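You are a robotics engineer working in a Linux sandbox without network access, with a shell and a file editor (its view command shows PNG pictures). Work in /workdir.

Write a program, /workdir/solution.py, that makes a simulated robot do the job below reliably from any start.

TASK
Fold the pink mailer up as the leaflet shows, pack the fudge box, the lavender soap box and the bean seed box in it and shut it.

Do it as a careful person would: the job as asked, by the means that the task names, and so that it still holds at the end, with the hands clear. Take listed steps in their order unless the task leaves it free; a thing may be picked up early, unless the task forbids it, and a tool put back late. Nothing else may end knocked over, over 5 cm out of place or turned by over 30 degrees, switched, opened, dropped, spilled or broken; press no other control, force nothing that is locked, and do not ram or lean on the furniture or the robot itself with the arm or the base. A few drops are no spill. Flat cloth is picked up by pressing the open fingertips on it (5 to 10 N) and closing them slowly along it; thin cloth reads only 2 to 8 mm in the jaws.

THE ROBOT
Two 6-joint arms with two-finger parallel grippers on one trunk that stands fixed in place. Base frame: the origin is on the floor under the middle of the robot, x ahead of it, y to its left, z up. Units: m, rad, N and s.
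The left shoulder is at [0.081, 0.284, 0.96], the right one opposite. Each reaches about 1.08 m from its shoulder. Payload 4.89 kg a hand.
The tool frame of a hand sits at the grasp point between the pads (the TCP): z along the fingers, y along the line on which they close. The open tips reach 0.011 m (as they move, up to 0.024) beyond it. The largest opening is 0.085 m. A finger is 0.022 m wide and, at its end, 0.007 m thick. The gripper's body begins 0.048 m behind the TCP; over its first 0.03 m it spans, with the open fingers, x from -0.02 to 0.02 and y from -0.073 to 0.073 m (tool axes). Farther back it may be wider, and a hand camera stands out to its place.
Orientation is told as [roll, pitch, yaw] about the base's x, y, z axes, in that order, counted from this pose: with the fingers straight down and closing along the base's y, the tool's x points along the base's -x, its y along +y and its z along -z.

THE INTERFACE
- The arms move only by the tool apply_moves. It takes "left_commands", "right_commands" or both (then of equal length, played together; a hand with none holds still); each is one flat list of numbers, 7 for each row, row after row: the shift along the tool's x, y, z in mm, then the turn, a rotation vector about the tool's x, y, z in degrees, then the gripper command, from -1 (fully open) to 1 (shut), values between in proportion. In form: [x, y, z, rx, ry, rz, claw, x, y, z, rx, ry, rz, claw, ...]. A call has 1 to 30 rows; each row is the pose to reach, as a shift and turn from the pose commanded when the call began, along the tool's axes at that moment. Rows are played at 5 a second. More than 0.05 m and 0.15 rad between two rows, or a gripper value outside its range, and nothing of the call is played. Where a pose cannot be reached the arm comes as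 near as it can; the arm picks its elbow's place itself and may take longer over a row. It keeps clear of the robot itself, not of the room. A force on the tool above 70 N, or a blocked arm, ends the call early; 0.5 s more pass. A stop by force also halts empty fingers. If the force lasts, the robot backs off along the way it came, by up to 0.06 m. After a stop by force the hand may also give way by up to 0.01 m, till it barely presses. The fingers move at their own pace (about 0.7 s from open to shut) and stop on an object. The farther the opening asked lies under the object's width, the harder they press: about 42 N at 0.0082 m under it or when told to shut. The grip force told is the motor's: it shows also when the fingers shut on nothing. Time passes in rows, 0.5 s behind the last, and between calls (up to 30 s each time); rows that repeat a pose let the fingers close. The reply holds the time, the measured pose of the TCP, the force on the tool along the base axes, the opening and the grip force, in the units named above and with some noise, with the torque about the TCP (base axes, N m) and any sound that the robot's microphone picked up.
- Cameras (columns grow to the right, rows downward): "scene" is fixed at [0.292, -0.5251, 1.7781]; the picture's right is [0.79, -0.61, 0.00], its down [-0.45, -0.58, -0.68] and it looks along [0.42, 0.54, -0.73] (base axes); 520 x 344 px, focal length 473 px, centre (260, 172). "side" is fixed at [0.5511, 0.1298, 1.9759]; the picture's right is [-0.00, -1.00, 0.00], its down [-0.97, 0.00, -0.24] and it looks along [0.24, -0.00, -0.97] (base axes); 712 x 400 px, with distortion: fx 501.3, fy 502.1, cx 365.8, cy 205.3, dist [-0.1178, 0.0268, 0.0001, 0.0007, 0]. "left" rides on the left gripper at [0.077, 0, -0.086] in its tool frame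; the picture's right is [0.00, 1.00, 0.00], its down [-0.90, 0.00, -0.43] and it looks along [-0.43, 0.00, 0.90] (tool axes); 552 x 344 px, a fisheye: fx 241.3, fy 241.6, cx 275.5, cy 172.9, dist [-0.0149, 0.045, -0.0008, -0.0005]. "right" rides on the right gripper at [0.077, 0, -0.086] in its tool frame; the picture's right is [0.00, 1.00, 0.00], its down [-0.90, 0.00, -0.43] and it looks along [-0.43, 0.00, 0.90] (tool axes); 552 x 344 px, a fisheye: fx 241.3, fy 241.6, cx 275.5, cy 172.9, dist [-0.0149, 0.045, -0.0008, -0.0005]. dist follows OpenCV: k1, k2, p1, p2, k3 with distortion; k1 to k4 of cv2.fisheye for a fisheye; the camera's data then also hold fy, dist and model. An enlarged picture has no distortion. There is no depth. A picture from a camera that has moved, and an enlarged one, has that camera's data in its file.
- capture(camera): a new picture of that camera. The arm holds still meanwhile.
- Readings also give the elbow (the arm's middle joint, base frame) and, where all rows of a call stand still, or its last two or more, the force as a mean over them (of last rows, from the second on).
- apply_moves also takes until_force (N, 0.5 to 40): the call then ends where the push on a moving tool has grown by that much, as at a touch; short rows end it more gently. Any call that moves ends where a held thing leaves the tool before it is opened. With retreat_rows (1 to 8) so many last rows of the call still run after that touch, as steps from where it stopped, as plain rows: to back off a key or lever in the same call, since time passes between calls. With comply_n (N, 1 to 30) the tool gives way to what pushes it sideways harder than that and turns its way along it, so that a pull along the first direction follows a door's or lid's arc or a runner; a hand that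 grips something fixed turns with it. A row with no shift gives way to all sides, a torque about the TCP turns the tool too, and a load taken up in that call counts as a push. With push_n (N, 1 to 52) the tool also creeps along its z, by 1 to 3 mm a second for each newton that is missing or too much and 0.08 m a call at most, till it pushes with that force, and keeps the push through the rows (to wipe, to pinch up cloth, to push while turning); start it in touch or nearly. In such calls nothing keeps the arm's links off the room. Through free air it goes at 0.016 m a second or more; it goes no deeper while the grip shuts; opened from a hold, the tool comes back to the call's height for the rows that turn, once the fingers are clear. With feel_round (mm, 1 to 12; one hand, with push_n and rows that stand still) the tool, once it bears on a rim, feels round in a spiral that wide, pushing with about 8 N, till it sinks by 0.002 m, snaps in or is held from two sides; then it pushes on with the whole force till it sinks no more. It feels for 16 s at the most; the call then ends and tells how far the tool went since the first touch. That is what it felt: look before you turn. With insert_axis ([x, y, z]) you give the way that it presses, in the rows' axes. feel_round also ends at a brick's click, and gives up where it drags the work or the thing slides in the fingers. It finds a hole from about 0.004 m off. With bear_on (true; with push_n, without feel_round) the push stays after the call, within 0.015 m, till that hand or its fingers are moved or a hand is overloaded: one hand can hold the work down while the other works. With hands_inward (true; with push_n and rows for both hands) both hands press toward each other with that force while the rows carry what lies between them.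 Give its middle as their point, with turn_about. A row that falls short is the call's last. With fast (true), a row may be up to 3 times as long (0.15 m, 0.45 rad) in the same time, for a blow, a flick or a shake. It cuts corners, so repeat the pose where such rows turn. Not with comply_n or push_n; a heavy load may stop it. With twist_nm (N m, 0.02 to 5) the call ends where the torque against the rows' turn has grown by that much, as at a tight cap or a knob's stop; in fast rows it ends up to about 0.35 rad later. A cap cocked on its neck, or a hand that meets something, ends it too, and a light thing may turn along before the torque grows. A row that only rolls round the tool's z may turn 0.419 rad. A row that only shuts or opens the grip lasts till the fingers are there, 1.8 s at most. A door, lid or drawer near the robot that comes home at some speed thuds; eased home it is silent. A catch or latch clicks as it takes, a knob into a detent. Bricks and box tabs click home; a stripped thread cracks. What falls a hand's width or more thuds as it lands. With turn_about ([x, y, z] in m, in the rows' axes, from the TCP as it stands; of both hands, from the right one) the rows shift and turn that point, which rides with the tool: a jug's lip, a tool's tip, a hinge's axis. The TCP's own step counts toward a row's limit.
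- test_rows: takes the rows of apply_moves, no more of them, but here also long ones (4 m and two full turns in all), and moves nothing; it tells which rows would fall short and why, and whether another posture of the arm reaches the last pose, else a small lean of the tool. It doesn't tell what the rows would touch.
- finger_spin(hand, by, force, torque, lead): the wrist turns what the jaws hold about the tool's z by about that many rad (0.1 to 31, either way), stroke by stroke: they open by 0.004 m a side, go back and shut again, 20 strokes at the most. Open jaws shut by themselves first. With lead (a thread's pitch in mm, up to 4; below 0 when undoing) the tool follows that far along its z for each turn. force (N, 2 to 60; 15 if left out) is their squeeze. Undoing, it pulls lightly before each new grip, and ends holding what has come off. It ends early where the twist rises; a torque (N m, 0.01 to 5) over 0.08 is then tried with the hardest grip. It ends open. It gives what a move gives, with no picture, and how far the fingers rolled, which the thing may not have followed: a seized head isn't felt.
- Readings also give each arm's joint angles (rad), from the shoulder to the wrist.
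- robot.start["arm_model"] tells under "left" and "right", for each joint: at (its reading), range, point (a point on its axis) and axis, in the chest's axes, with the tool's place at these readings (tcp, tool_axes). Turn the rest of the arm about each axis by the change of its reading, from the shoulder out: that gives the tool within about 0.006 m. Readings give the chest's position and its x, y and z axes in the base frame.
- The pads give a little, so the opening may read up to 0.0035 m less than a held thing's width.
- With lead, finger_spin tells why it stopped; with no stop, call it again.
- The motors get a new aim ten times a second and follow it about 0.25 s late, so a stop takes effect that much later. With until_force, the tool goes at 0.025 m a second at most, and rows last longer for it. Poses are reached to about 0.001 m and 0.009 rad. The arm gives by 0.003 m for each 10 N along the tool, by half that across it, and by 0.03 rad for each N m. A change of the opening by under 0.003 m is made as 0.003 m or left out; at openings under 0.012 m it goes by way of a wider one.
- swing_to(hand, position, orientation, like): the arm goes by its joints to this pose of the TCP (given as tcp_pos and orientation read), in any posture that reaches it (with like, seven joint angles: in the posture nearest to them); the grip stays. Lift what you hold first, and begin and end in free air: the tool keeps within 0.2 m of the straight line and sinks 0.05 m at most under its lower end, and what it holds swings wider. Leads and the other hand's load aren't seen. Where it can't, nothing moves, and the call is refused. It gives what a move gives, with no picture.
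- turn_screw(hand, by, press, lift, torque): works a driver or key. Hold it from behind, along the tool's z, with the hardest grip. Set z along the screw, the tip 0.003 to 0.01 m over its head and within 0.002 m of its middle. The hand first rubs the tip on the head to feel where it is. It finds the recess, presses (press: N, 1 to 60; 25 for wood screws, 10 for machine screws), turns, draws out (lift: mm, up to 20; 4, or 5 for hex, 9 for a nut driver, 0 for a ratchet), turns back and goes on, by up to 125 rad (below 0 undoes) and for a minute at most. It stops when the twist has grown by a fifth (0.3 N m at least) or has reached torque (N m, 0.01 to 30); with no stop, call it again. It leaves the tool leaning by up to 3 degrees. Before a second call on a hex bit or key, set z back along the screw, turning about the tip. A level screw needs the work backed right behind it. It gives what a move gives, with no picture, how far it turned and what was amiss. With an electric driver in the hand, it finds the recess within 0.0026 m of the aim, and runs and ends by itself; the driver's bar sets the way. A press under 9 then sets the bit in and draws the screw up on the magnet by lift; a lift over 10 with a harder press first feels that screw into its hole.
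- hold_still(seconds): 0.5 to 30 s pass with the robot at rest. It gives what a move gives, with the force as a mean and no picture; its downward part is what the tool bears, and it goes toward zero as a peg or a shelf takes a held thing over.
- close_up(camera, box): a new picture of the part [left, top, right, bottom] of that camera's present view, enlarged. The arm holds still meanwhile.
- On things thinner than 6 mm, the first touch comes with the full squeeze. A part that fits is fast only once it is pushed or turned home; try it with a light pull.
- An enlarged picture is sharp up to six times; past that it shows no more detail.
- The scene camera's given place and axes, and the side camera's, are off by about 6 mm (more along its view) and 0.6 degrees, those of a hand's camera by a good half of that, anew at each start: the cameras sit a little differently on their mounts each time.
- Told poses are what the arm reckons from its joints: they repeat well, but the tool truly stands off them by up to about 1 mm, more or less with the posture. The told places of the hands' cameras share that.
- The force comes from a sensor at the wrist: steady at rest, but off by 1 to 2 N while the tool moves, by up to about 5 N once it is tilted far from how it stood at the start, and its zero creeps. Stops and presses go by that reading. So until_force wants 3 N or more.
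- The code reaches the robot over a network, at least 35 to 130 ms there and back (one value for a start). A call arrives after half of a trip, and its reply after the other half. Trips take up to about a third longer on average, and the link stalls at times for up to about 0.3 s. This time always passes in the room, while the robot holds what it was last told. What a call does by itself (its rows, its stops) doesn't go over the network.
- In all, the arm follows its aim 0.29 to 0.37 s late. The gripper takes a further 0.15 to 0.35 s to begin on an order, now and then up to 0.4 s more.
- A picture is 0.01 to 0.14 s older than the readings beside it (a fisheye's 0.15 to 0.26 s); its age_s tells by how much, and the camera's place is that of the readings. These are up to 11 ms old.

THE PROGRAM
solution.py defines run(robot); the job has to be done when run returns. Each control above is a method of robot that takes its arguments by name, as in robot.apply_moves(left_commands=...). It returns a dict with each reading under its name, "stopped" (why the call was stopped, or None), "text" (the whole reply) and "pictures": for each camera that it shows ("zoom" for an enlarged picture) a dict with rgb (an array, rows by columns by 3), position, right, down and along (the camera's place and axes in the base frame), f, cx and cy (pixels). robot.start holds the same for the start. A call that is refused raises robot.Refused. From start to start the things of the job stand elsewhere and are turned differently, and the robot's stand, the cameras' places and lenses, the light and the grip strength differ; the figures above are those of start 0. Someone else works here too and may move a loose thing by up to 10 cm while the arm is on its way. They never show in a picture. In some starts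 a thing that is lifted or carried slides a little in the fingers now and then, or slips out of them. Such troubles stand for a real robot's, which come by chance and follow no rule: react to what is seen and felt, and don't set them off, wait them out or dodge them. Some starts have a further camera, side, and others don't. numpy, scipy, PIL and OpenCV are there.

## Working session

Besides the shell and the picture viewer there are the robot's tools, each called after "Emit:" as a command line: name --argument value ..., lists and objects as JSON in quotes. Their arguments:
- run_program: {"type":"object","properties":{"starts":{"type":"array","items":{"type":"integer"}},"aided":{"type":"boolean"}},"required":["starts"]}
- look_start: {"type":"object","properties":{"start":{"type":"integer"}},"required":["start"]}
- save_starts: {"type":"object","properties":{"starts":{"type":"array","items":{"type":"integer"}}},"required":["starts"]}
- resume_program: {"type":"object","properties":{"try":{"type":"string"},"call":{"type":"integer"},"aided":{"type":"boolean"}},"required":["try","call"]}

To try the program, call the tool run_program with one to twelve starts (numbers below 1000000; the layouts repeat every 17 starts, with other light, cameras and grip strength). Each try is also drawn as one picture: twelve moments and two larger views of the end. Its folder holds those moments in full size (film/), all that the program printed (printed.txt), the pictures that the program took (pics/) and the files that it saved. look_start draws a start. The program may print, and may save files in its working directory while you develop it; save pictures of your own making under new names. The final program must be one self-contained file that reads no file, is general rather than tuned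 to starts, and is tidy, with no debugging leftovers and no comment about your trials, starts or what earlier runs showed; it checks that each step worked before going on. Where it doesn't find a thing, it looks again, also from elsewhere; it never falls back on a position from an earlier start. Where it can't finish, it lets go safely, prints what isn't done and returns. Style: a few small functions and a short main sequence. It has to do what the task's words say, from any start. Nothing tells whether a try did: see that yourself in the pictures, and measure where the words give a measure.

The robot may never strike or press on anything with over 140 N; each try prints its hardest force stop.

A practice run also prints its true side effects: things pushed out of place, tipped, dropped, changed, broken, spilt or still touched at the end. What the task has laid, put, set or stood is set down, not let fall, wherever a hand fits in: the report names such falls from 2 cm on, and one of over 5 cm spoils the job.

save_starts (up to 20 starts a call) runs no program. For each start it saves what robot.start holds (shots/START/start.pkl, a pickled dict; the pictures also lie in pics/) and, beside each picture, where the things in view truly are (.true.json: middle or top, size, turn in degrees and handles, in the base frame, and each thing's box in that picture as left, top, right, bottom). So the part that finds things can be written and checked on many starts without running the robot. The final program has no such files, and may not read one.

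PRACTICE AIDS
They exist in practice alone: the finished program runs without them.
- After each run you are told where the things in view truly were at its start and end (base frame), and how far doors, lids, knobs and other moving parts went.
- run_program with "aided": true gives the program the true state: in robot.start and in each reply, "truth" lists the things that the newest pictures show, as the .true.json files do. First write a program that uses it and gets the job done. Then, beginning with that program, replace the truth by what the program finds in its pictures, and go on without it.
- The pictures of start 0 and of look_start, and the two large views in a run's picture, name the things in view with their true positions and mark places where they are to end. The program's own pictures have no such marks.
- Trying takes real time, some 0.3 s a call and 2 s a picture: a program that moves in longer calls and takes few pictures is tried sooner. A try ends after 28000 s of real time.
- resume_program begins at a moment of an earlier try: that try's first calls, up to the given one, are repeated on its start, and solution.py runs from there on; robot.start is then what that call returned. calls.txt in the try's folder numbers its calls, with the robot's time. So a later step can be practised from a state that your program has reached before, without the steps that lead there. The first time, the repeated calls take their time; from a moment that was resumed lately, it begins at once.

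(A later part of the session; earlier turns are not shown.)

```bash
cd /workdir; tail -5 runs/035_start10/calls.txt | cut -c1-600; tail -3 runs/035_start10/log.txt | cut -c1-900; for s in 17 8; do tail -3 runs/035_start$s/log.txt | cut -c1-400; done; grep -n "rise:192<stand_by" runs/035_start15/log.txt | cut -c1-200; ls runs/035_start10 runs/035_start10/film
```

```text
154 342.9 s apply_moves
155 344.5 s apply_moves
156 345.7 s apply_moves
157 347.1 s apply_moves
158 348.7 s apply_moves
#157 roll_side:766<fold_tray t=347 | l [-99.2  -7.1   2.9] F[ 1.  -0.3  3.9] op70.3 | r [93.9  0.1  9.6] F[-0.1 -2.   5.1] op9.2 | box[-1.1  3.8  0.6] LFE=85 LBE=82 FW=86 RIW=100 RFE=90 RWT=81 ROW=90 BW=84 RBE=90
#158 rise:192<stand_by t=349 | l [-99.4  -7.3 126.2] F[-0.4 -0.5 -0.3] op69.9 | r [93.9  0.3  9.6] F[ 0.1 -1.9  4.9] op9.2 | box[-1.1  3.8  0.6] LFE=85 LBE=82 FW=87 RIW=100 RFE=90 RWT=81 ROW=90 BW=87 RBE=90
PRINT Stopped: the left hand cannot reach where it has to go. Not done: folding the tray, folding the lid's flaps, packing, shutting the lid.
#191 roll_side:766<fold_tray t=389 | r [95.2  0.9  1.9] F[2.6 1.2 4.7] op9.1 | box[-0.5  2.5  0.6] LFE=87 RIW=100 RFE=90 RWT=80 ROW=90 FW=87 LBE=83 BW=84 RBE=90
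#192 rise:192<stand_by t=390 | l [-99.   -6.4 126. ] F[ 0.4 -0.6 -0.6] op69.6 | r [94.7  0.8  1.9] F[1.8 0.4 4.8] op9.1 | box[-0.5  2.5  0.6] LFE=87 RIW=100 RFE=90 RWT=80 ROW=90 FW=88 LBE=83 BW=87 RBE=90
PRINT Stopped: the left hand cannot reach where it has to go. Not done: folding the tray, folding the lid's flaps, packing, shutting the lid.
#236 roll_side:766<fold_tray t=454 | l [-99.6  -6.5   2.5] F[ 0.2 -1.1  7.1] op71.2 | r [94.8  0.6  6.5] F[-1.5  2.3  2.1] op9.2 | box[0.1 2.5 0.3] RIW=100 RWT=80 ROW=90 RBE=90 RFE=90 LBE=83 BW=83 LFE=84 FW=86
#237 rise:192<stand_by t=455 | l [-99.   -8.1 125.4] F[ 0.1 -0.4 -0.1] op70.4 | box[0.1 2.5 0.3] RIW=100 RWT=80 ROW=90 RBE=90 RFE=90 LBE=83 BW=87 LFE=84 FW=88
PRINT Stopped: the left hand cannot reach where it has to go. Not done: folding the tray, folding the lid's flaps, packing, shutting the lid.
124:#104 rise:192<stand_by t=197 | r [180.4 105.6 114.5] F[ 1.4  0.  -0.4] | box[0.2 0.  0.4] RBE=-10 LBE=-10 BW=85
135:#114 rise:192<stand_by t=236 | l [  0.1  28.4 114.7] F[-0.4 -1.3 -0.9] op85.1 | r [ 150.8 -129.4  114.7] F[-0.1  0.2 -0.1] | box[1.2 1.  0.4] RBE=-10 RFE=-10 LBE=-10 BW=85 FW=86 LFE=-10
159:#135 rise:192<stand_by t=279 | l [-170.2    1.5  114.3] F[-1.5 -1.3 -0.8] | r [28.6  5.4 64. ] F[-0.8 -0.3 -0.6] op63.3 STOP row 3 (right hand): the held thing left the tool; the commanded pose is
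160:#136 rise:192<stand_by t=281 | l [-169.6    0.4  115.2] F[-1.3 -1.3 -1.1] | r [ 27.9   5.  115.5] F[-0.5  0.2  0.3] op70.3 | box[ 0.2  1.  -0.1] RBE=-10 RFE=-10 LBE=82 BW=79 FW=81 LFE=87
177:#152 rise:192<stand_by t=320 | l [-28.4   4.2  65.6] F[-0.3 -0.5 -0.7] op69.2 | r [170.2   0.8 114.4] F[ 0.8 -0.1 -0.6] STOP row 3 (left hand): the held thing left the tool; the commanded pose is 
178:#153 rise:192<stand_by t=322 | l [-28.    4.5 114.6] F[-0.3 -0.8 -0.7] op69.2 | r [169.5  -0.6 115.4] F[1.3 0.1 0.4] | box[ 0.2  1.  -0.1] RBE=83 RFE=87 LBE=82 BW=78 FW=81 LFE=84
188:#162 rise:192<stand_by t=344 | l [-27.9   4.9  64.9] F[-0.4 -0.8 -0.8] op68.1 | r [150.2 -94.8 114.5] F[ 0.2 -0.3 -0.2] STOP row 3 (left hand): the held thing left the tool; the commanded pose is 
189:#163 rise:192<stand_by t=345 | l [-27.8   4.6 115.3] F[-0.1 -0.8 -0.8] op71.0 | r [150.2 -94.7 114.4] F[-0.4 -0.3  0. ] | box[ 1.2  2.  -0.1] RBE=83 RFE=87 LBE=82 BW=86 FW=86 LFE=84
218:#188 rise:192<stand_by t=395 | l [-99.4  -7.3  69.1] F[ 0.  -0.8 -0.5] op70.3 STOP row 3 (left hand): the held thing left the tool; the commanded pose is now the  | box[ 0.2  3.3 -0.3] RIW=100 RWT
219:#189 rise:192<stand_by t=396 | l [-100.1   -7.5  114.7] F[-0.2 -0.8 -0.2] op70.3 | box[ 0.2  3.3 -0.3] RIW=100 RWT=80 RBE=90 ROW=90 RFE=90 LBE=82 BW=88 FW=88 LFE=84
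240:#207 rise:192<stand_by t=437 | l [-94.4   0.1 115.1] F[ 0.  -0.7 -0.6] op20.7 | r [ 95.   -0.  115.5] F[ 0.  -0.4 -0.4] op20.7 | box[ 0.4  3.3 -0.3] RIW=99 RWT=80 RBE=90 ROW=90 RFE=90 LBE=90 BW=88
387:#331 rise:192<stand_by t=668 | r [  0.1  -3.6 114.3] F[-0.4 -0.2  0.3] op40.7 | box[2.1 0.3 0.3] RIW=99 RWT=80 RBE=90 LLW=102 ROW=90 RLW=102 TF=61 L=-24 RFE=90 LBE=90 BW=89 FW=90 LIW=98 LWT=81 LFE
runs/035_start10:
calls.txt
film
film.png
log.txt
pics
printed.txt
solution.py

runs/035_start10/film:
00_0s.png
01_19s.png
02_44s.png
03_64s.png
04_82s.png
05_98s.png
06_130s.png
07_167s.png
08_207s.png
09_248s.png
10_312s.png
11_349s.png
```

```bash
cd /workdir; grep -h "SEE" runs/035_start{15,17,8,10}/log.txt | cut -c1-140; ls runs/035_start15/pics | grep png | tr '\n' ' '
```

```text
   SEE survey:373<find_everything pink mailer [-107.9  821.7 -137.5] agree 0.67 err [0.1 2.7 0.5]
   SEE survey:373<find_everything fudge box [-437.6  748.5  161.9] agree 0.99 err [-1.6  0.5  0.9]
   SEE survey:373<find_everything lavender soap box [220.9 811.7 138.4] agree 1.00 err [-1.1  1.7  0.4]
   SEE survey:373<find_everything bean seed box [263.4 688.2  62.8] agree 0.98 err [-0.6  2.2 -0.2]
   SEE find_item:410<make_room lavender soap box [220.5 809.7 138.2] agree 0.93 err [-1.5 -0.3  0.2]
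   SEE find_item:410<make_room lavender soap box [319.9 870.2 138.4] agree 0.98 err [-1.1 -0.8  0.4]
   SEE find_item:410<make_room bean seed box [263.2 685.6  63.2] agree 0.96 err [-0.8 -0.4  0.2]
   SEE find_item:410<make_room bean seed box [340.1 688.3  63.4] agree 0.98 err [-0.9 -0.7  0.4]
   SEE find_mailer:396<bring_to_edge pink mailer [-53.6 719.6 -69.1] agree 1.00 err [ 0.4 -0.4 -0.1]
   SEE find_mailer:396<bring_to_edge pink mailer [-14.1 688.   -2.9] agree 1.00 err [-0.1 -1.   0.1]
   SEE find_mailer:396<bring_to_edge pink mailer [-15.2 597.   -0.4] agree 0.99 err [-0.2 -0.  -0.4]
   SEE find_mailer:396<fold_tray pink mailer [-15.2 597.    0.1] agree 0.94 err [-1.2 -1.   0.1]
   SEE find_mailer:396<fold_tray pink mailer [-15.2 598.7   0.3] agree 0.98 err [-1.2 -0.3  0.3]
   SEE find_mailer:396<fold_lid_flaps pink mailer [-15.9 652.4   0.5] agree 0.70 err [-0.9  0.4  0.5]
   SEE find_mailer:396<pack_all pink mailer [-16.1 652.7   0.7] agree 0.67 err [-2.1 -0.3 -0.3]
   SEE find_item:410<make_room fudge box [-435.3  747.5  160.8] agree 1.00 err [ 0.7 -0.5 -0.2]
   SEE find_item:410<make_room fudge box [-435.8  748.4  167.1] agree 1.00 err [ 0.2 -0.6  0.1]
   SEE find_item:410<make_room fudge box [-480.8  703.4  170. ] agree 0.00 err [-222.8   64.4  -10. ]
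   SEE survey:377<find_item fudge box [-258.2  639.5    0.4] agree 0.99 err [-0.2  0.5  0.4]
   SEE find_item:410<make_room fudge box [-257.3  638.9   -0.2] agree 1.00 err [ 0.7 -0.1 -0.2]
   SEE find_item:410<make_room fudge box [-246.2  634.4   -0.5] agree 1.00 err [ 0.8 -0.6  0.5]
   SEE find_item:410<make_room lavender soap box [319.8 870.3 138.3] agree 0.98 err [-1.2 -0.7  0.3]
   SEE find_item:410<make_room bean seed box [340.  688.1  63.4] agree 0.98 err [-1.  -0.9  0.4]
   SEE find_mailer:396<shut pink mailer [-15.1 653.3   0.8] agree 0.70 err [-1.1  0.3 -0.2]
   SEE find_mailer:396<shut pink mailer [-14.  654.    0.7] agree 0.70 err [-1.  -0.  -0.3]
   SEE survey:373<find_everything pink mailer [-145.3  795.1   13.4] agree 0.99 err [ 2.7 -0.9  0.4]
   SEE survey:373<find_everything fudge box [-472.6  817.6  138.1] agree 0.98 err [ 1.4  1.6 -0.9]
   SEE survey:373<find_everything lavender soap box [194.7 841.6 108. ] agree 0.99 err [ 1.7  1.6 -1. ]
   SEE survey:373<find_everything bean seed box [217.9 926.9   4.7] agree 0.96 err [1.9 1.9 1.7]
   SEE find_item:410<make_room fudge box [-473.3  817.7  139. ] agree 0.65 err [ 0.7  1.7 -0. ]
   SEE find_item:410<make_room lavender soap box [193.4 840.3 108.6] agree 1.00 err [ 0.4  0.3 -0.4]
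   SEE find_item:410<make_room lavender soap box [320.1 850.  108.7] agree 1.00 err [ 0.1  0.  -0.3]
   SEE find_item:410<make_room bean seed box [216.3 925.3   2.9] agree 0.98 err [ 0.3  0.3 -0.1]
   SEE find_item:410<make_room bean seed box [380.1 930.1   2.4] agree 0.89 err [ 0.1  0.1 -0.6]
   SEE find_mailer:396<bring_to_edge pink mailer [-26.  753.2  11.2] agree 1.00 err [1.  0.2 0.2]
   SEE find_mailer:396<bring_to_edge pink mailer [-13.7 731.2   1.1] agree 1.00 err [1.3 0.2 0.1]
   SEE find_mailer:396<bring_to_edge pink mailer [-11.9 648.9  -0. ] agree 1.00 err [ 1.1  0.9 -0. ]
   SEE find_mailer:396<fold_tray pink mailer [-11.4 648.6   0.5] agree 0.95 err [ 0.6  0.6 -0.5]
   SEE find_mailer:396<fold_tray pink mailer [-11.5 650.5   0.4] agree 0.98 err [0.5 0.5 0.4]
   SEE survey:373<find_everything pink mailer [  14.8  778.  -133. ] agree 0.93 err [ 4.8  0.  -0. ]
   SEE survey:373<find_everything fudge box [-335.5  734.7   85.5] agree 0.93 err [0.5 0.7 0.5]
   SEE survey:373<find_everything lavender soap box [227.5 626.9 114.4] agree 0.21 err [-139.5 -101.1  -47.6]
   SEE survey:377<find_everything lavender soap box [228.  627.2 112.8] agree 0.22 err [-139.  -100.8  -49.2]
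   SEE survey:377<find_everything lavender soap box [-106.9  609.8  135.9] agree 0.28 err [-473.9 -118.2  -26.1]
   SEE survey:377<find_everything lavender soap box [-125.5  615.3   48. ] agree 0.21 err [-492.5 -112.7   66. ]
   SEE survey:377<find_everything lavender soap box [366.4 727.2 162.1] agree 0.97 err [-0.6 -0.8  0.1]
   SEE survey:373<find_everything bean seed box [237.5 976.6 129.6] agree 0.85 err [2.5 1.6 0.6]
   SEE find_item:410<make_room fudge box [-334.4  734.5   84.8] agree 1.00 err [ 1.6  0.5 -0.2]
   SEE find_item:410<make_room fudge box [-379.9  730.4   85.2] agree 1.00 err [1.1 0.4 0.2]
   SEE find_item:410<make_room bean seed box [235.6 973.4 129. ] agree 0.85 err [ 0.6 -1.6  0. ]
   SEE find_item:410<make_room bean seed box [319.5 910.1 129.1] agree 1.00 err [ 0.5 -1.9  0.1]
   SEE find_mailer:396<bring_to_edge pink mailer [-43.6 794.7 -86.2] agree 0.87 err [ 1.4 -0.3 -0.2]
   SEE find_mailer:396<bring_to_edge pink mailer [-59.5 775.3 -78.3] agree 0.99 err [ 1.5  0.3 -0.3]
   SEE find_mailer:396<bring_to_edge pink mailer [  2.2 736.9  -0.1] agree 0.23 err [ 25.2 -75.1  36.9]
   SEE survey:377<find_mailer pink mailer [-22.1 812.  -37.1] agree 0.99 err [ 0.9 -0.  -0.1]
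   SEE find_mailer:396<bring_to_edge pink mailer [-21.9 812.5 -37.2] agree 0.99 err [ 1.1  0.5 -0.2]
   SEE find_mailer:396<bring_to_edge pink mailer [-14.3 725.1  -3.9] agree 0.99 err [0.7 0.1 0.1]
   SEE find_mailer:396<bring_to_edge pink mailer [-15.4 647.5  -0. ] agree 0.99 err [ 0.6 -0.5 -0. ]
   SEE find_mailer:396<fold_tray pink mailer [-15.2 646.9   0.5] agree 0.81 err [ 0.8 -0.1 -0.5]
   SEE find_mailer:396<fold_tray pink mailer [-15.1 648.5   0.7] agree 0.99 err [-0.1 -0.5 -0.3]
   SEE survey:373<find_everything pink mailer [-23.6 737.5   3.2] agree 0.73 err [4.4 6.5 0.2]
   SEE survey:373<find_everything fudge box [-373.7  696.2  166. ] agree 1.00 err [ 0.3  1.2 -0. ]
   SEE survey:373<find_everything lavender soap box [231.7 652.5 126.2] agree 1.00 err [-1.3 -0.5  0.2]
   SEE survey:373<find_everything bean seed box [419.3 785.   99.5] agree 0.96 err [-1.7 -0.  -2.5]
   SEE find_item:410<make_room lavender soap box [231.5 651.6 126.1] agree 1.00 err [-1.5 -1.4  0.1]
   SEE find_item:410<make_room lavender soap box [338.8 690.8 126.1] agree 1.00 err [-2.2 -1.2  0.1]
   SEE find_mailer:396<bring_to_edge pink mailer [-14.6 679.5   1. ] agree 1.00 err [-0.6 -0.5 -0. ]
   SEE find_mailer:396<bring_to_edge pink mailer [-13.6 597.7   0.1] agree 1.00 err [-0.6 -0.3  0.1]
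   SEE find_mailer:396<fold_tray pink mailer [-13.3 596.8   0.4] agree 0.94 err [-0.3 -1.2  0.4]
   SEE find_mailer:396<fold_tray pink mailer [-12.9 599.2   0.4] agree 0.98 err [-0.9 -0.8 -0.6]
000_left.png 000_right.png 000_scene.png 000_side.png 004_right.png 005_left.png 009_right.png 010_left.png 013_right.png 014_left.png 030_right.png 044_right.png 047_right.png 061_right.png 077_right.png 078_left.png 093_right.png 094_left.png 107_right.png 108_left.png 147_right.png 148_left.png 203_right.png 204_left.png 251_right.png 252_left.png 295_right.png 296_left.png 300_left.png 312_left.png 323_left.png 327_right.png 328_left.png 332_left.png 343_left.png 356_left.png 360_right.png 372_right.png 382_right.png 395_right.png 400_right.png 401_left.png 425_right.png 426_left.png 
```

```bash
cd /workdir; dev/lg 035_start15 . 200 | sed -n '/set_back/,$p' | grep -v SEE | awk 'NR>60' | cut -c1-190 | tail -95
```

```text
#271 carry:494<pack t=570 | l [-417.9 100.7 28.7] F[-0.5 -0.4 0.2] op48.1 | box[2.1 0.3 0.3] RIW=99 RWT=80 LLW=102 ROW=90 RLW=102 TF=61 L=-24 BW=89 FW=90 LIW=98 LWT=81 LOW=90
#272 carry:495<pack t=572 | l [-417.9 100.7 6.2] F[-0.4 -0.8 0.7] op48.1 | box[2.1 0.3 0.3] RIW=99 RWT=80 LLW=102 ROW=90 RLW=102 TF=61 L=-24 BW=89 FW=90 LIW=98 LWT=81 LOW=90
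#273 carry:495<pack t=574 | l [-418.6 100.6 6.4] F[-0.5 -0.3 0.5] op34.0 | box[2.1 0.3 0.3] RIW=99 RWT=80 LLW=102 ROW=90 RLW=102 TF=61 L=-24 BW=89 FW=90 LIW=98 LWT=81 LOW=90
#274 carry:498<pack t=577 | l [-192.6 -20.6 82.2] F[-1. -0.5 0.2] op24.1 STOP row 15 (left hand): the held thing left the tool; the commanded pose is now the | box[2.1 0.3 0.3] RIW=99 RWT=80
#275 carry:501<pack t=579 | l [-192. -20.7 81.8] F[-1. -0.4 0.3] op40.0 | box[2.1 0.3 0.3] RIW=99 RWT=80 LLW=102 ROW=90 RLW=102 TF=61 L=-24 BW=89 FW=90 LIW=98 LWT=81 LOW=90
#276 rise:192<carry t=580 | l [-192.1 -20.9 109.8] F[-0.1 -0.2 -0.7] op40.0 | box[2.1 0.3 0.3] RIW=99 RWT=80 LLW=102 ROW=90 RLW=102 TF=61 L=-24 BW=89 FW=90 LIW=98 LWT=81 LOW=90
#277 look:355<find_item t=582 | l [-419.2 91.4 141.4] F[0. -0.5 -0.4] | box[2.1 0.3 0.3] RIW=99 RWT=80 LLW=102 ROW=90 RLW=102 TF=61 L=-24 BW=89 FW=90 LIW=98 LWT=81 LOW=90
#278 look:356<find_item t=583 | box[2.1 0.3 0.3] RIW=99 RWT=80 LLW=102 ROW=90 RLW=102 TF=61 L=-24 BW=89 FW=90 LIW=98 LWT=81 LOW=90
#280 rise:192<survey t=585 | l [-418.9 90.8 259.7] F[-0.4 -0.5 -0.5] | r [230.5 -30.1 261.9] F[-0.6 -0.3 -0.2] | box[2.1 0.3 0.3] RIW=99 RWT=80 LLW=102 ROW=90 RLW=102 TF=61 L=-24 BW=89 FW=90
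#281 look:355<look_from t=587 | l [-154.1 -7. 420.5] F[-0.7 -0.4 -0.9] | r [185. -10.2 419.7] F[-0.3 -0.8 -0.3] | box[2.1 0.3 0.3] RIW=99 RWT=80 LLW=102 ROW=90 RLW=102 TF=61 L=-24 BW=89 FW=9
#282 look:356<look_from t=588 | box[2.1 0.3 0.3] RIW=99 RWT=80 LLW=102 ROW=90 RLW=102 TF=61 L=-24 BW=89 FW=90 LIW=98 LWT=81 LOW=90
#285 look:355<find_item t=591 | l [-242.6 -19.7 141.5] F[-0.4 -0.8 -0.2] | box[2.1 0.3 0.3] RIW=99 RWT=80 LLW=102 ROW=90 RLW=102 TF=61 L=-24 BW=89 FW=90 LIW=98 LWT=81 LOW=90
#286 look:356<find_item t=592 | box[2.1 0.3 0.3] RIW=99 RWT=80 LLW=102 ROW=90 RLW=102 TF=61 L=-24 BW=89 FW=90 LIW=98 LWT=81 LOW=90
#288 stand_by:634<pack t=594 | r [229.7 -30.8 169.5] F[-0.5 -0.2 -0.3] | box[2.1 0.3 0.3] RIW=99 RWT=80 LLW=102 ROW=90 RLW=102 TF=61 L=-24 BW=89 FW=90 LIW=98 LWT=81 LOW=90
#289 carry:493<pack t=596 | l [-241.3 -11.2 75.8] F[-0.6 -0.6 0.4] op48.1 | box[2.1 0.3 0.3] RIW=99 RWT=80 LLW=102 ROW=90 RLW=102 TF=61 L=-24 BW=89 FW=90 LIW=98 LWT=81 LOW=90
#290 carry:494<pack t=597 | l [-241.2 -11.1 27.9] F[-0.7 -0.4 0.9] op48.1 | box[2.1 0.3 0.3] RIW=99 RWT=80 LLW=102 ROW=90 RLW=102 TF=61 L=-24 BW=89 FW=90 LIW=98 LWT=81 LOW=90
#291 carry:495<pack t=598 | l [-241.2 -10.8 5.9] F[-0.5 -0.4 0.7] op48.1 | box[2.1 0.3 0.3] RIW=99 RWT=80 LLW=102 ROW=90 RLW=102 TF=61 L=-24 BW=89 FW=90 LIW=98 LWT=81 LOW=90
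#292 carry:495<pack t=600 | l [-241.2 -10.8 6.2] F[-0.4 -0.5 0.3] op34.0 | box[2.1 0.3 0.3] RIW=99 RWT=80 LLW=102 ROW=90 RLW=102 TF=61 L=-24 BW=89 FW=90 LIW=98 LWT=81 LOW=90
#293 carry:498<pack t=602 | l [-204.6 -20.1 81.9] F[-0.9 -0.5 0.2] op24.1 STOP row 7 (left hand): the held thing left the tool; the commanded pose is now the | box[2.1 0.3 0.3] RIW=99 RWT=80
#294 carry:501<pack t=604 | l [-204.6 -20.4 81.5] F[-0.7 -0.3 0.4] op40.0 | box[2.1 0.3 0.3] RIW=99 RWT=80 LLW=102 ROW=90 RLW=102 TF=61 L=-24 BW=89 FW=90 LIW=98 LWT=81 LOW=90
#295 rise:192<carry t=605 | l [-204.4 -20.5 109.7] F[-0.1 -0.4 -0.4] op40.0 | box[2.1 0.3 0.3] RIW=99 RWT=80 LLW=102 ROW=90 RLW=102 TF=61 L=-24 BW=89 FW=90 LIW=98 LWT=81 LOW=90
#296 look:355<find_item t=606 | l [-241.8 -19.7 141.5] F[-0.1 -0.9 -0.2] | box[2.1 0.3 0.3] RIW=99 RWT=80 LLW=102 ROW=90 RLW=102 TF=61 L=-24 BW=89 FW=90 LIW=98 LWT=81 LOW=90
#297 look:356<find_item t=607 | box[2.1 0.3 0.3] RIW=99 RWT=80 LLW=102 ROW=90 RLW=102 TF=61 L=-24 BW=89 FW=90 LIW=98 LWT=81 LOW=90
#299 stand_by:634<pack t=608 | r [229.8 -30.8 169.5] F[-0.7 -0.5 -0.7] | box[2.1 0.3 0.3] RIW=99 RWT=80 LLW=102 ROW=90 RLW=102 TF=61 L=-24 BW=89 FW=90 LIW=98 LWT=81 LOW=90
#300 carry:493<pack t=609 | l [-230.1 -16.1 76.6] F[-0.4 -0.7 0.2] op48.5 | box[2.1 0.3 0.3] RIW=99 RWT=80 LLW=102 ROW=90 RLW=102 TF=61 L=-24 BW=89 FW=90 LIW=98 LWT=81 LOW=90
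#301 carry:494<pack t=610 | l [-230.7 -15.8 27.9] F[-0.2 -0.4 0.6] op48.5 | box[2.1 0.3 0.3] RIW=99 RWT=80 LLW=102 ROW=90 RLW=102 TF=61 L=-24 BW=89 FW=90 LIW=98 LWT=81 LOW=90
#302 carry:495<pack t=612 | l [-230.8 -16. 6.2] F[-0.3 -0.7 0.6] op48.5 | box[2.1 0.3 0.3] RIW=99 RWT=80 LLW=102 ROW=90 RLW=102 TF=61 L=-24 BW=89 FW=90 LIW=98 LWT=81 LOW=90
#303 carry:495<pack t=614 | l [-230.8 -15.8 6.] F[-0.2 -0.5 0.3] op34.0 | box[2.1 0.3 0.3] RIW=99 RWT=80 LLW=102 ROW=90 RLW=102 TF=61 L=-24 BW=89 FW=90 LIW=98 LWT=81 LOW=90
#304 carry:498<pack t=617 | l [-33.9 -3.1 82.5] F[-0.9 -1.3 0.] op34.0 | box[2.1 0.3 0.3] RIW=99 RWT=80 LLW=102 ROW=90 RLW=102 TF=61 L=-24 BW=89 FW=90 LIW=98 LWT=81 LOW=90
#305 carry:500<pack t=621 | l [-34.3 -2.7 9.7] F[-0.1 -0.9 0.] op34.0 | box[2.1 0.3 0.3] RIW=99 RWT=80 LLW=102 ROW=90 RLW=102 TF=61 L=-24 BW=89 FW=90 LIW=98 LWT=81 LOW=90
#306 carry:501<pack t=622 | l [-34.2 -2.6 8.6] F[-0.1 -0.6 0.6] op40.0 | box[2.1 0.3 0.3] RIW=99 RWT=80 LLW=102 ROW=90 RLW=102 TF=61 L=-24 BW=89 FW=90 LIW=98 LWT=81 LOW=90
#307 rise:192<carry t=624 | l [-34.2 -2.8 109.6] F[-0.4 -0.7 -0.7] op40.0 | box[2.1 0.3 0.3] RIW=99 RWT=80 LLW=102 ROW=90 RLW=102 TF=61 L=-24 BW=89 FW=90 LIW=98 LWT=81 LOW=90
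#308 look:355<look_inside t=625 | l [-0.7 -6.9 228.6] F[-0.5 -0.6 -0.1] | box[2.1 0.3 0.3] RIW=99 RWT=80 LLW=102 ROW=90 RLW=102 TF=61 L=-24 BW=89 FW=90 LIW=98 LWT=81 LOW=90
#309 look:356<look_inside t=626 | box[2.1 0.3 0.3] RIW=99 RWT=80 LLW=102 ROW=90 RLW=102 TF=61 L=-24 BW=89 FW=90 LIW=98 LWT=81 LOW=90
#311 stand_by:634<pack t=628 | l [-230.2 -30.6 169.5] F[-0.2 -0.2 0.4] | box[2.1 0.3 0.3] RIW=99 RWT=80 LLW=102 ROW=90 RLW=102 TF=61 L=-24 BW=89 FW=90 LIW=98 LWT=81 LOW=90
#312 look:355<find_item t=631 | r [338. 203.1 140.7] F[-0.1 -1. 0.] | box[2.1 0.3 0.3] RIW=99 RWT=80 LLW=102 ROW=90 RLW=102 TF=61 L=-24 BW=89 FW=90 LIW=98 LWT=81 LOW=90
#313 look:356<find_item t=632 | box[2.1 0.3 0.3] RIW=99 RWT=80 LLW=102 ROW=90 RLW=102 TF=61 L=-24 BW=89 FW=90 LIW=98 LWT=81 LOW=90
#315 stand_by:634<pack t=633 | l [-230. -30.5 169.5] F[0.3 -0.2 0.6] | box[2.1 0.3 0.3] RIW=99 RWT=80 LLW=102 ROW=90 RLW=102 TF=61 L=-24 BW=89 FW=90 LIW=98 LWT=81 LOW=90
#316 carry:493<pack t=635 | r [338.3 212.5 75.6] F[-0.5 -1.3 -0.3] op48.5 | box[2.1 0.3 0.3] RIW=99 RWT=80 LLW=102 ROW=90 RLW=102 TF=61 L=-24 BW=89 FW=90 LIW=98 LWT=81 LOW=90
#317 carry:494<pack t=636 | r [338.5 212.1 26.8] F[-1. -0.5 0.9] op48.5 | box[2.1 0.3 0.3] RIW=99 RWT=80 LLW=102 ROW=90 RLW=102 TF=61 L=-24 BW=89 FW=90 LIW=98 LWT=81 LOW=90
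#318 carry:495<pack t=637 | r [338.9 212.2 4.6] F[-0.1 -0.1 0.5] op48.5 | box[2.1 0.3 0.3] RIW=99 RWT=80 LLW=102 ROW=90 RLW=102 TF=61 L=-24 BW=89 FW=90 LIW=98 LWT=81 LOW=90
#319 carry:495<pack t=639 | r [338.5 213.3 7.2] F[0. -0.2 -0.5] op34.0 | box[2.1 0.3 0.3] RIW=99 RWT=80 LLW=102 ROW=90 RLW=102 TF=61 L=-24 BW=89 FW=90 LIW=98 LWT=81 LOW=90
#320 carry:498<pack t=645 | r [34.3 -4. 82.1] F[-0.4 -0.8 0.1] op34.0 | box[2.1 0.3 0.3] RIW=99 RWT=80 LLW=102 ROW=90 RLW=102 TF=61 L=-24 BW=89 FW=90 LIW=98 LWT=81 LOW=90
#321 carry:500<pack t=648 | r [33.9 -3.8 10.4] F[-0.3 -0.1 1.1] op34.0 | box[2.1 0.3 0.3] RIW=99 RWT=80 LLW=102 ROW=90 RLW=102 TF=61 L=-24 BW=89 FW=90 LIW=98 LWT=81 LOW=90
#322 carry:501<pack t=650 | r [34. -4.2 8.1] F[-0.8 -0.8 0.4] op40.0 | box[2.1 0.3 0.3] RIW=99 RWT=80 LLW=102 ROW=90 RLW=102 TF=61 L=-24 BW=89 FW=90 LIW=98 LWT=81 LOW=90
#323 rise:192<carry t=651 | r [33.8 -3.6 110.] F[-0.5 -0.5 -0.6] op40.0 | box[2.1 0.3 0.3] RIW=99 RWT=80 LLW=102 ROW=90 RLW=102 TF=61 L=-24 BW=89 FW=90 LIW=98 LWT=81 LOW=90
#324 look:355<look_inside t=653 | r [-0.8 -6.4 228.3] F[-0.3 -1. -0.4] | box[2.1 0.3 0.3] RIW=99 RWT=80 LLW=102 ROW=90 RLW=102 TF=61 L=-24 BW=89 FW=90 LIW=98 LWT=81 LOW=90
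#325 look:356<look_inside t=654 | box[2.1 0.3 0.3] RIW=99 RWT=80 LLW=102 ROW=90 RLW=102 TF=61 L=-24 BW=89 FW=90 LIW=98 LWT=81 LOW=90
#327 stand_by:634<pack t=656 | r [229.7 -29.8 171.4] F[-0.3 -1.1 0.] | box[2.1 0.3 0.3] RIW=99 RWT=80 LLW=102 ROW=90 RLW=102 TF=61 L=-24 BW=89 FW=90 LIW=98 LWT=81 LOW=90
#328 spread:931<pack_all t=658 | r [0.4 -4.4 29.1] F[-0.1 -0.2 0.3] | box[2.1 0.3 0.3] RIW=99 RWT=80 LLW=102 ROW=90 RLW=102 TF=61 L=-24 BW=89 FW=90 LIW=98 LWT=81 LOW=90
#329 spread:932<pack_all t=660 | r [0.8 -4.4 6.5] F[-1. -0.5 0.4] | box[2.1 0.3 0.3] RIW=99 RWT=80 LLW=102 ROW=90 RLW=102 TF=61 L=-24 BW=89 FW=90 LIW=98 LWT=81 LOW=90
#330 spread:933<pack_all t=666 | r [0.7 -4. 6.2] F[-0.5 -0.1 0.2] op40.7 | box[2.1 0.3 0.3] RIW=99 RWT=80 LLW=102 ROW=90 RLW=102 TF=61 L=-24 BW=89 FW=90 LIW=98 LWT=81 LOW=90
#331 rise:192<stand_by t=668 | r [0.1 -3.6 114.3] F[-0.4 -0.2 0.3] op40.7 | box[2.1 0.3 0.3] RIW=99 RWT=80 LLW=102 ROW=90 RLW=102 TF=61 L=-24 BW=89 FW=90 LIW=98 LWT=81 LOW=90
#332 stand_by:634<spread t=670 | r [229.4 -30. 170.5] F[-1.1 -0.1 0.6] | box[2.1 0.3 0.3] RIW=99 RWT=80 LLW=102 ROW=90 RLW=102 TF=61 L=-24 BW=89 FW=90 LIW=98 LWT=81 LOW=90
#333 look:355<find_item t=671 | r [356.2 22.6 143.7] F[-0.9 0.2 0.2] | box[2.1 0.3 0.3] RIW=99 RWT=80 LLW=102 ROW=90 RLW=102 TF=61 L=-24 BW=89 FW=90 LIW=98 LWT=81 LOW=90
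#334 look:356<find_item t=672 | box[2.1 0.3 0.3] RIW=99 RWT=80 LLW=102 ROW=90 RLW=102 TF=61 L=-24 BW=89 FW=90 LIW=98 LWT=81 LOW=90
#336 stand_by:634<pack t=673 | l [-229.9 -30.4 169.4] F[-0.3 -0.8 0.] | box[2.1 0.3 0.3] RIW=99 RWT=80 LLW=102 ROW=90 RLW=102 TF=61 L=-24 BW=89 FW=90 LIW=98 LWT=81 LOW=90
#337 carry:493<pack t=676 | r [356.5 31.1 77.] F[-0.8 -0.7 0.3] op46.2 | box[2.1 0.3 0.3] RIW=99 RWT=80 LLW=102 ROW=90 RLW=102 TF=61 L=-24 BW=89 FW=90 LIW=98 LWT=81 LOW=90
#338 carry:494<pack t=677 | r [356.8 30.8 29.4] F[-0.8 -0.5 0.] op46.2 | box[2.1 0.3 0.3] RIW=99 RWT=80 LLW=102 ROW=90 RLW=102 TF=61 L=-24 BW=89 FW=90 LIW=98 LWT=81 LOW=90
#339 carry:495<pack t=678 | r [356.5 30.7 7.7] F[-1. 0.1 0.4] op46.2 | box[2.1 0.3 0.3] RIW=99 RWT=80 LLW=102 ROW=90 RLW=102 TF=61 L=-24 BW=89 FW=90 LIW=98 LWT=81 LOW=90
#340 carry:495<pack t=680 | r [356.7 30.6 7.5] F[0.4 -0.5 -0.2] op31.8 | box[2.1 0.3 0.3] RIW=99 RWT=80 LLW=102 ROW=90 RLW=102 TF=61 L=-24 BW=89 FW=90 LIW=98 LWT=81 LOW=90
#341 carry:498<pack t=686 | r [-0.2 -4. 81.8] F[-0.4 -0.7 -0.3] op31.8 | box[2.1 0.3 0.3] RIW=99 RWT=80 LLW=102 ROW=90 RLW=102 TF=61 L=-24 BW=89 FW=90 LIW=98 LWT=81 LOW=90
#342 carry:500<pack t=690 | r [0.6 -4.3 9.9] F[-0.3 -1. 3.2] op31.8 | box[2.1 0.3 0.3] RIW=99 RWT=80 LLW=102 ROW=90 RLW=102 TF=61 L=-24 BW=89 FW=90 LIW=98 LWT=81 LOW=90
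#343 carry:501<pack t=691 | r [0.5 -4.3 8.7] F[0. -0.8 0.] op38.1 | box[2.1 0.3 0.3] RIW=99 RWT=80 LLW=102 ROW=90 RLW=102 TF=61 L=-24 BW=89 FW=90 LIW=98 LWT=81 LOW=90
#344 rise:192<carry t=693 | r [0.4 -4.1 108.9] F[-0.6 -0.6 -0.3] op38.1 | box[2.1 0.3 0.3] RIW=99 RWT=80 LLW=102 ROW=90 RLW=102 TF=61 L=-24 BW=89 FW=90 LIW=98 LWT=81 LOW=90
#345 look:355<look_inside t=694 | r [-0.6 -6.9 228.6] F[-0.5 -0.3 -0.7] | box[2.1 0.3 0.3] RIW=99 RWT=80 LLW=102 ROW=90 RLW=102 TF=61 L=-24 BW=89 FW=90 LIW=98 LWT=81 LOW=90
#346 look:356<look_inside t=695 | box[2.1 0.3 0.3] RIW=99 RWT=80 LLW=102 ROW=90 RLW=102 TF=61 L=-24 BW=89 FW=90 LIW=98 LWT=81 LOW=90
#348 stand_by:634<pack t=697 | r [229.4 -29.7 170.7] F[-0.7 -0.4 0.2] | box[2.1 0.3 0.3] RIW=99 RWT=80 LLW=102 ROW=90 RLW=102 TF=61 L=-24 BW=89 FW=90 LIW=98 LWT=81 LOW=90
#349 rise:192<find_mailer t=698 | l [-230.1 -30.1 199.4] F[-0.1 -0.3 -0.2] | r [229.4 -29.6 200.9] F[-0.8 -0.3 -0.3] | box[2.1 0.3 0.3] RIW=99 RWT=80 LLW=102 ROW=90 RLW=102 TF=61 L=-24 BW=89
#350 look:355<look_from t=700 | l [-161.8 -26.1 264.8] F[-1. -0.5 -0.4] | r [160.5 -29. 265.1] F[0.1 -0.1 0.] | box[2.1 0.3 0.3] RIW=99 RWT=80 LLW=102 ROW=90 RLW=102 TF=61 L=-24 BW=89 FW=90 
#351 look:356<look_from t=701 | box[2.1 0.3 0.3] RIW=99 RWT=80 LLW=102 ROW=90 RLW=102 TF=61 L=-24 BW=89 FW=90 LIW=98 LWT=81 LOW=90
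#354 hold_rim:831<shut t=704 | l [-99.9 -8. 74.9] F[-1.1 -1. 0.3] op55.1 | box[1.1 -0.3 0.2] RIW=99 RWT=80 LLW=102 ROW=90 RLW=102 TF=61 L=-24 BW=89 FW=90 LIW=98 LWT=81 LOW=90
#355 hold_rim:832<shut t=707 | l [-98.1 -7.2 64.1] F[-3.2 -3.8 23.4] op58.1 | box[1.1 -0.3 0.2] RIW=99 RWT=80 LLW=102 ROW=90 RLW=102 TF=61 L=-24 BW=89 FW=90 LIW=98 LWT=81 LOW=90
#356 bring_lid_forward:871<shut t=711 | l [-98.1 -7.1 64.1] F[-3.7 -3.7 23.1] op58.1 | r [14.9 137.6 111.3] F[-0.2 -0.2 -0.4] | box[1.1 -0.3 -0.8] RIW=99 RWT=80 LLW=102 ROW=90 RLW=102 TF=61 
#357 fold:644<bring_lid_forward t=715 | l [-98.4 -7.1 63.8] F[-4.1 -3.6 22.3] op58.1 | r [15.1 -25.8 102.7] F[-0.6 1.2 2.] | box[1.1 -0.3 -0.8] RIW=99 RWT=80 LLW=102 ROW=90 RLW=102 TF=61 L=6
#358 fold:645<bring_lid_forward t=718 | l [-98.4 -7.1 63.8] F[-4.3 -3.7 22.9] op58.1 | box[1.1 -0.3 -0.8] RIW=99 RWT=80 LLW=102 ROW=90 RLW=102 TF=61 L=67 BW=89 FW=90 LIW=98 LWT=81 LOW=90
#359 fold:647<bring_lid_forward t=721 | l [-98.4 -7.1 63.7] F[-4.4 -3.5 22.2] op58.1 | r [14.8 40.2 189.3] F[-0.7 -0.7 -0.4] | box[1.1 -0.3 -0.8] RIW=99 RWT=80 LLW=102 ROW=90 RLW=102 TF=61 L
#360 fold:648<bring_lid_forward t=722 | l [-98.4 -7.1 63.7] F[-4.1 -3.5 22.3] op58.1 | box[1.1 -0.3 -0.8] RIW=99 RWT=80 LLW=102 ROW=90 RLW=102 TF=61 L=37 BW=91 FW=90 LIW=98 LWT=81 LOW=90
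#361 close_lid:889<shut t=726 | l [-98.3 -7.1 63.7] F[-4.2 -3.6 22.2] op58.1 | r [14.5 -9.9 128.9] F[-0.6 0.1 -0.5] op71.0 | box[1.1 -0.3 -0.8] RIW=99 RWT=80 LLW=102 ROW=90 RLW=102 TF=61 L=3
#362 close_lid:890<shut t=728 | l [-98.5 -7.2 63.5] F[-4.4 -3.2 21.1] op58.1 | r [14.5 -11.8 100.6] F[-0.9 -5.1 3.3] op45.5 | box[2.1 0.7 -0.8] RIW=99 RWT=80 LLW=102 ROW=90 RLW=102 TF=115 L=
#363 close_lid:891<shut t=730 | l [-98.5 -7.1 63.5] F[-4.4 -2.9 21.] op58.1 | r [14.9 -18.7 84.2] F[-0.1 -3.1 3.] op45.1 | box[2.1 0.7 0.2] RIW=99 RWT=80 LLW=102 ROW=90 RLW=102 TF=114 L=64 B
#364 close_lid:892<shut t=733 | l [-98.6 -7. 63.3] F[-5. -2.9 20.8] op58.1 | r [15. -41.9 71.] F[-0.7 2. 2.8] op79.2 | box[2.1 0.7 0.2] RIW=99 RWT=80 LLW=102 ROW=90 RLW=102 TF=94 L=86 BW=91 
#365 close_lid:893<shut t=735 | l [-98.6 -7.1 63.3] F[-4.9 -2.9 20.6] op58.1 | r [15.3 -41.9 67.] F[-0.4 -0.1 2.9] op78.8 | box[2.1 0.7 0.2] RIW=99 RWT=80 LLW=102 ROW=90 RLW=102 TF=90 L=90 B
#366 close_lid:894<shut t=739 | l [-98.6 -7. 63.3] F[-4.7 -3. 20.7] op58.1 | r [14.8 -35.4 74.7] F[-0.6 -0.1 0.7] | box[2.1 0.7 0.2] RIW=99 RWT=80 LLW=102 ROW=90 RLW=102 TF=89 L=90 BW=91 FW=
#367 close_lid:895<shut t=741 | l [-98.5 -7. 63.2] F[-4.7 -2.9 20.4] op58.1 | r [14.9 -34.5 62.4] F[-1.1 -0.2 2.1] | box[2.1 0.7 0.2] RIW=99 RWT=80 LLW=102 ROW=90 RLW=101 TF=88 L=92 BW=91 FW
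#368 close_lid:896<shut t=747 | l [-98.5 -7. 63.2] F[-4.4 -2.7 20.7] op58.1 | box[2.1 0.7 -0.8] RIW=99 RWT=80 LLW=102 ROW=90 RLW=101 TF=88 L=92 BW=91 FW=89 LIW=98 LWT=81 LOW=90
#369 rise:192<close_lid t=748 | l [-98.4 -7. 63.2] F[-4.4 -2.5 20.4] op58.1 | r [14.3 -34.3 149.6] F[-0.2 -0.7 -0.8] | box[2.1 0.7 -0.8] RIW=99 RWT=80 LLW=102 ROW=90 RLW=101 TF=88 L=92 BW=91
#370 free_rim:836<shut t=750 | l [-118.5 -8. 88.4] F[-0.6 -0.9 -0.4] op54.4 STOP row 4 (left hand): the held thing left the tool; the commanded pose is now the | box[2.1 0.7 0.2] RIW=99 RWT=
#371 free_rim:836<shut t=751 | l [-170.2 -8.2 129.7] F[-0.8 -0.7 -0.3] op54.4 | box[2.1 0.7 0.2] RIW=99 RWT=80 LLW=102 ROW=90 RLW=101 TF=88 L=92 BW=91 FW=89 LIW=98 LWT=81 LOW=90
#372 stand_by:634<free_rim t=754 | l [-230. -30.3 170.3] F[0. -0.4 -0.2] | r [229.3 -29.4 170.4] F[-0.9 -0.8 0.2] | box[2.1 0.7 0.2] RIW=99 RWT=80 LLW=102 ROW=90 RLW=101 TF=88 L=92 BW=91 FW=
#373 rise:192<find_mailer t=756 | l [-230.1 -30. 199.8] F[-0.6 0. -0.4] | r [229.3 -29.3 200.5] F[-1.2 -0.8 -0.5] | box[2.1 0.7 0.2] RIW=99 RWT=80 LLW=102 ROW=90 RLW=101 TF=88 L=92 BW=91 FW=
#374 look:355<look_from t=757 | l [-162.4 -26. 264.7] F[-0.7 -0.4 -0.6] | r [160.5 -28.9 264.8] F[0.3 -0.3 -0.4] | box[2.1 0.7 0.2] RIW=99 RWT=80 LLW=102 ROW=90 RLW=101 TF=88 L=92 BW=91 FW=8
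#375 look:356<look_from t=758 | box[2.1 0.7 0.2] RIW=99 RWT=80 LLW=102 ROW=90 RLW=101 TF=88 L=92 BW=91 FW=89 LIW=98 LWT=81 LOW=90
```

```bash
cd /workdir; dev/lg 035_start15 . 170 | grep -E "^#2(5[5-9]|6[0-9]|7[0-4]) " | cut -c1-170; grep -E "^#(300|312|323|332|343|356|360|372) " runs/035_start15/log.txt | head -0; grep "pic " runs/035_start15/log.txt | tail -16 | cut -c1-220; cat runs/035_start15/printed.txt; dev/mont 035_start15 3 1.0 356_left 372_right 395_right 400_right 425_right 426_left
```

```text
#255 look:355<find_item t=552 | l [-420.9 91.8 141.4] F[-0.7 -1.4 -0.3] | box[2.1 0.3 0.3] RIW=99 RWT=80 LLW=102 ROW=90 RLW=102 TF=61 L=-24 BW=89 FW=90 LIW=98 LWT=81 LOW=
#256 look:356<find_item t=553 | box[2.1 0.3 0.3] RIW=99 RWT=80 LLW=102 ROW=90 RLW=102 TF=61 L=-24 BW=89 FW=90 LIW=98 LWT=81 LOW=90
#258 stand_by:634<pack t=554 | r [230.4 -30.3 171.5] F[-0.4 0. 0.4] | box[2.1 0.3 0.3] RIW=99 RWT=80 LLW=102 ROW=90 RLW=102 TF=61 L=-24 BW=89 FW=90 LIW=98 LWT=81 LOW=90
#259 carry:493<pack t=555 | l [-418.3 99.8 75.9] F[-0.3 -0.5 0.1] op48.5 | box[2.1 0.3 0.3] RIW=99 RWT=80 LLW=102 ROW=90 RLW=102 TF=61 L=-24 BW=89 FW=90 LIW=98 LWT=81 LOW
#260 carry:494<pack t=556 | l [-418.1 99.9 28.1] F[-0.4 -0.7 0.8] op48.5 | box[2.1 0.3 0.3] RIW=99 RWT=80 LLW=102 ROW=90 RLW=102 TF=61 L=-24 BW=89 FW=90 LIW=98 LWT=81 LOW
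#261 carry:495<pack t=558 | l [-418.2 99.8 6.1] F[-0.2 -1. 0.5] op48.5 | box[2.1 0.3 0.3] RIW=99 RWT=80 LLW=102 ROW=90 RLW=102 TF=61 L=-24 BW=89 FW=90 LIW=98 LWT=81 LOW=9
#262 carry:495<pack t=560 | l [-418.1 100. 6.2] F[-0.3 -1.4 0.1] op34.0 | box[2.1 0.3 0.3] RIW=99 RWT=80 LLW=102 ROW=90 RLW=102 TF=61 L=-24 BW=89 FW=90 LIW=98 LWT=81 LOW=
#263 carry:498<pack t=562 | l [-396.8 85.9 81.7] F[-0.9 -0.3 -0.5] op24.4 STOP row 6 (left hand): the held thing left the tool; the commanded pose is now the | box[2.1 0.
#264 carry:501<pack t=563 | l [-396.3 85.7 81.8] F[-0.5 -0.2 0.2] op40.3 | box[2.1 0.3 0.3] RIW=99 RWT=80 LLW=102 ROW=90 RLW=102 TF=61 L=-24 BW=89 FW=90 LIW=98 LWT=81 LOW
#265 rise:192<carry t=564 | l [-396.4 85.5 110.] F[-0.4 -0.4 -0.5] op40.3 | box[2.1 0.3 0.3] RIW=99 RWT=80 LLW=102 ROW=90 RLW=102 TF=61 L=-24 BW=89 FW=90 LIW=98 LWT=81 LO
#266 look:355<find_item t=566 | l [-418.2 90.6 142.1] F[0.3 -1. -0.5] | box[2.1 0.3 0.3] RIW=99 RWT=80 LLW=102 ROW=90 RLW=102 TF=61 L=-24 BW=89 FW=90 LIW=98 LWT=81 LOW=90
#267 look:356<find_item t=567 | box[2.1 0.3 0.3] RIW=99 RWT=80 LLW=102 ROW=90 RLW=102 TF=61 L=-24 BW=89 FW=90 LIW=98 LWT=81 LOW=90
#269 stand_by:634<pack t=568 | r [230.4 -30.3 171.5] F[-0.9 -0.6 -0.1] | box[2.1 0.3 0.3] RIW=99 RWT=80 LLW=102 ROW=90 RLW=102 TF=61 L=-24 BW=89 FW=90 LIW=98 LWT=81 LOW=9
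#270 carry:493<pack t=569 | l [-417.8 100.5 75.8] F[-0.5 -0.4 0.3] op48.1 | box[2.1 0.3 0.3] RIW=99 RWT=80 LLW=102 ROW=90 RLW=102 TF=61 L=-24 BW=89 FW=90 LIW=98 LWT=81 LO
#271 carry:494<pack t=570 | l [-417.9 100.7 28.7] F[-0.5 -0.4 0.2] op48.1 | box[2.1 0.3 0.3] RIW=99 RWT=80 LLW=102 ROW=90 RLW=102 TF=61 L=-24 BW=89 FW=90 LIW=98 LWT=81 LO
#272 carry:495<pack t=572 | l [-417.9 100.7 6.2] F[-0.4 -0.8 0.7] op48.1 | box[2.1 0.3 0.3] RIW=99 RWT=80 LLW=102 ROW=90 RLW=102 TF=61 L=-24 BW=89 FW=90 LIW=98 LWT=81 LOW
#273 carry:495<pack t=574 | l [-418.6 100.6 6.4] F[-0.5 -0.3 0.5] op34.0 | box[2.1 0.3 0.3] RIW=99 RWT=80 LLW=102 ROW=90 RLW=102 TF=61 L=-24 BW=89 FW=90 LIW=98 LWT=81 LOW
#274 carry:498<pack t=577 | l [-192.6 -20.6 82.2] F[-1. -0.5 0.2] op24.1 STOP row 15 (left hand): the held thing left the tool; the commanded pose is now the | box[2.1 0.
#257 pic left {"pink mailer": [-14.0, 653.0, 1.0], "fudge box": [-436.0, 748.0, -19.0], "lavender soap box": [321.0, 871.0, 138.0], "bean seed box": [341.0, 689.0, 63.0]}
#268 pic left {"pink mailer": [-14.0, 653.0, 1.0], "fudge box": [-436.0, 749.0, -13.0], "lavender soap box": [321.0, 871.0, 138.0], "bean seed box": [341.0, 689.0, 63.0]}
#279 pic left {"pink mailer": [-14.0, 653.0, 1.0], "fudge box": [-258.0, 639.0, 0.0], "lavender soap box": [321.0, 871.0, 138.0], "bean seed box": [341.0, 689.0, 63.0]}
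#283 pic right {"pink mailer": [-14.0, 653.0, 1.0], "fudge box": [-258.0, 639.0, 0.0], "lavender soap box": [321.0, 871.0, 138.0], "bean seed box": [341.0, 689.0, 63.0]}
#284 pic left {"pink mailer": [-14.0, 653.0, 1.0], "fudge box": [-258.0, 639.0, 0.0], "lavender soap box": [321.0, 871.0, 138.0], "bean seed box": [341.0, 689.0, 63.0]}
#287 pic left {"pink mailer": [-14.0, 653.0, 1.0], "fudge box": [-258.0, 639.0, 0.0], "lavender soap box": [321.0, 871.0, 138.0], "bean seed box": [341.0, 689.0, 63.0]}
#298 pic left {"pink mailer": [-14.0, 653.0, 1.0], "fudge box": [-247.0, 635.0, -1.0], "lavender soap box": [321.0, 871.0, 138.0], "bean seed box": [341.0, 689.0, 63.0]}
#310 pic left {"pink mailer": [-14.0, 653.0, 1.0], "fudge box": [-50.0, 650.0, 1.0], "lavender soap box": [321.0, 871.0, 138.0], "bean seed box": [341.0, 689.0, 63.0]}
#314 pic right {"pink mailer": [-14.0, 653.0, 1.0], "fudge box": [-50.0, 650.0, 1.0], "lavender soap box": [321.0, 871.0, 138.0], "bean seed box": [341.0, 689.0, 63.0]}
#326 pic right {"pink mailer": [-14.0, 653.0, 1.0], "fudge box": [-50.0, 650.0, 1.0], "lavender soap box": [18.0, 651.0, -179.0], "bean seed box": [341.0, 689.0, 63.0]}
#335 pic right {"pink mailer": [-14.0, 653.0, 1.0], "fudge box": [-70.0, 650.0, 2.0], "lavender soap box": [40.0, 651.0, -180.0], "bean seed box": [341.0, 689.0, 63.0]}
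#347 pic right {"pink mailer": [-14.0, 653.0, 1.0], "fudge box": [-70.0, 650.0, 2.0], "lavender soap box": [40.0, 651.0, -180.0], "bean seed box": [-15.0, 648.0, 1.0]}
#352 pic right {"pink mailer": [-14.0, 653.0, 1.0], "fudge box": [-70.0, 650.0, 2.0], "lavender soap box": [40.0, 651.0, -180.0], "bean seed box": [-15.0, 648.0, 1.0]}
#353 pic left {"pink mailer": [-14.0, 653.0, 1.0], "fudge box": [-70.0, 650.0, 2.0], "lavender soap box": [40.0, 651.0, -180.0], "bean seed box": [-15.0, 648.0, 1.0]}
#376 pic right {"pink mailer": [-13.0, 654.0, 1.0], "fudge box": [-69.0, 650.0, 2.0], "lavender soap box": [41.0, 652.0, -180.0], "bean seed box": [-14.0, 649.0, 1.0]}
#377 pic left {"pink mailer": [-13.0, 654.0, 1.0], "fudge box": [-69.0, 650.0, 2.0], "lavender soap box": [41.0, 652.0, -180.0], "bean seed box": [-14.0, 649.0, 1.0]}
(688, 1656, 3)
```

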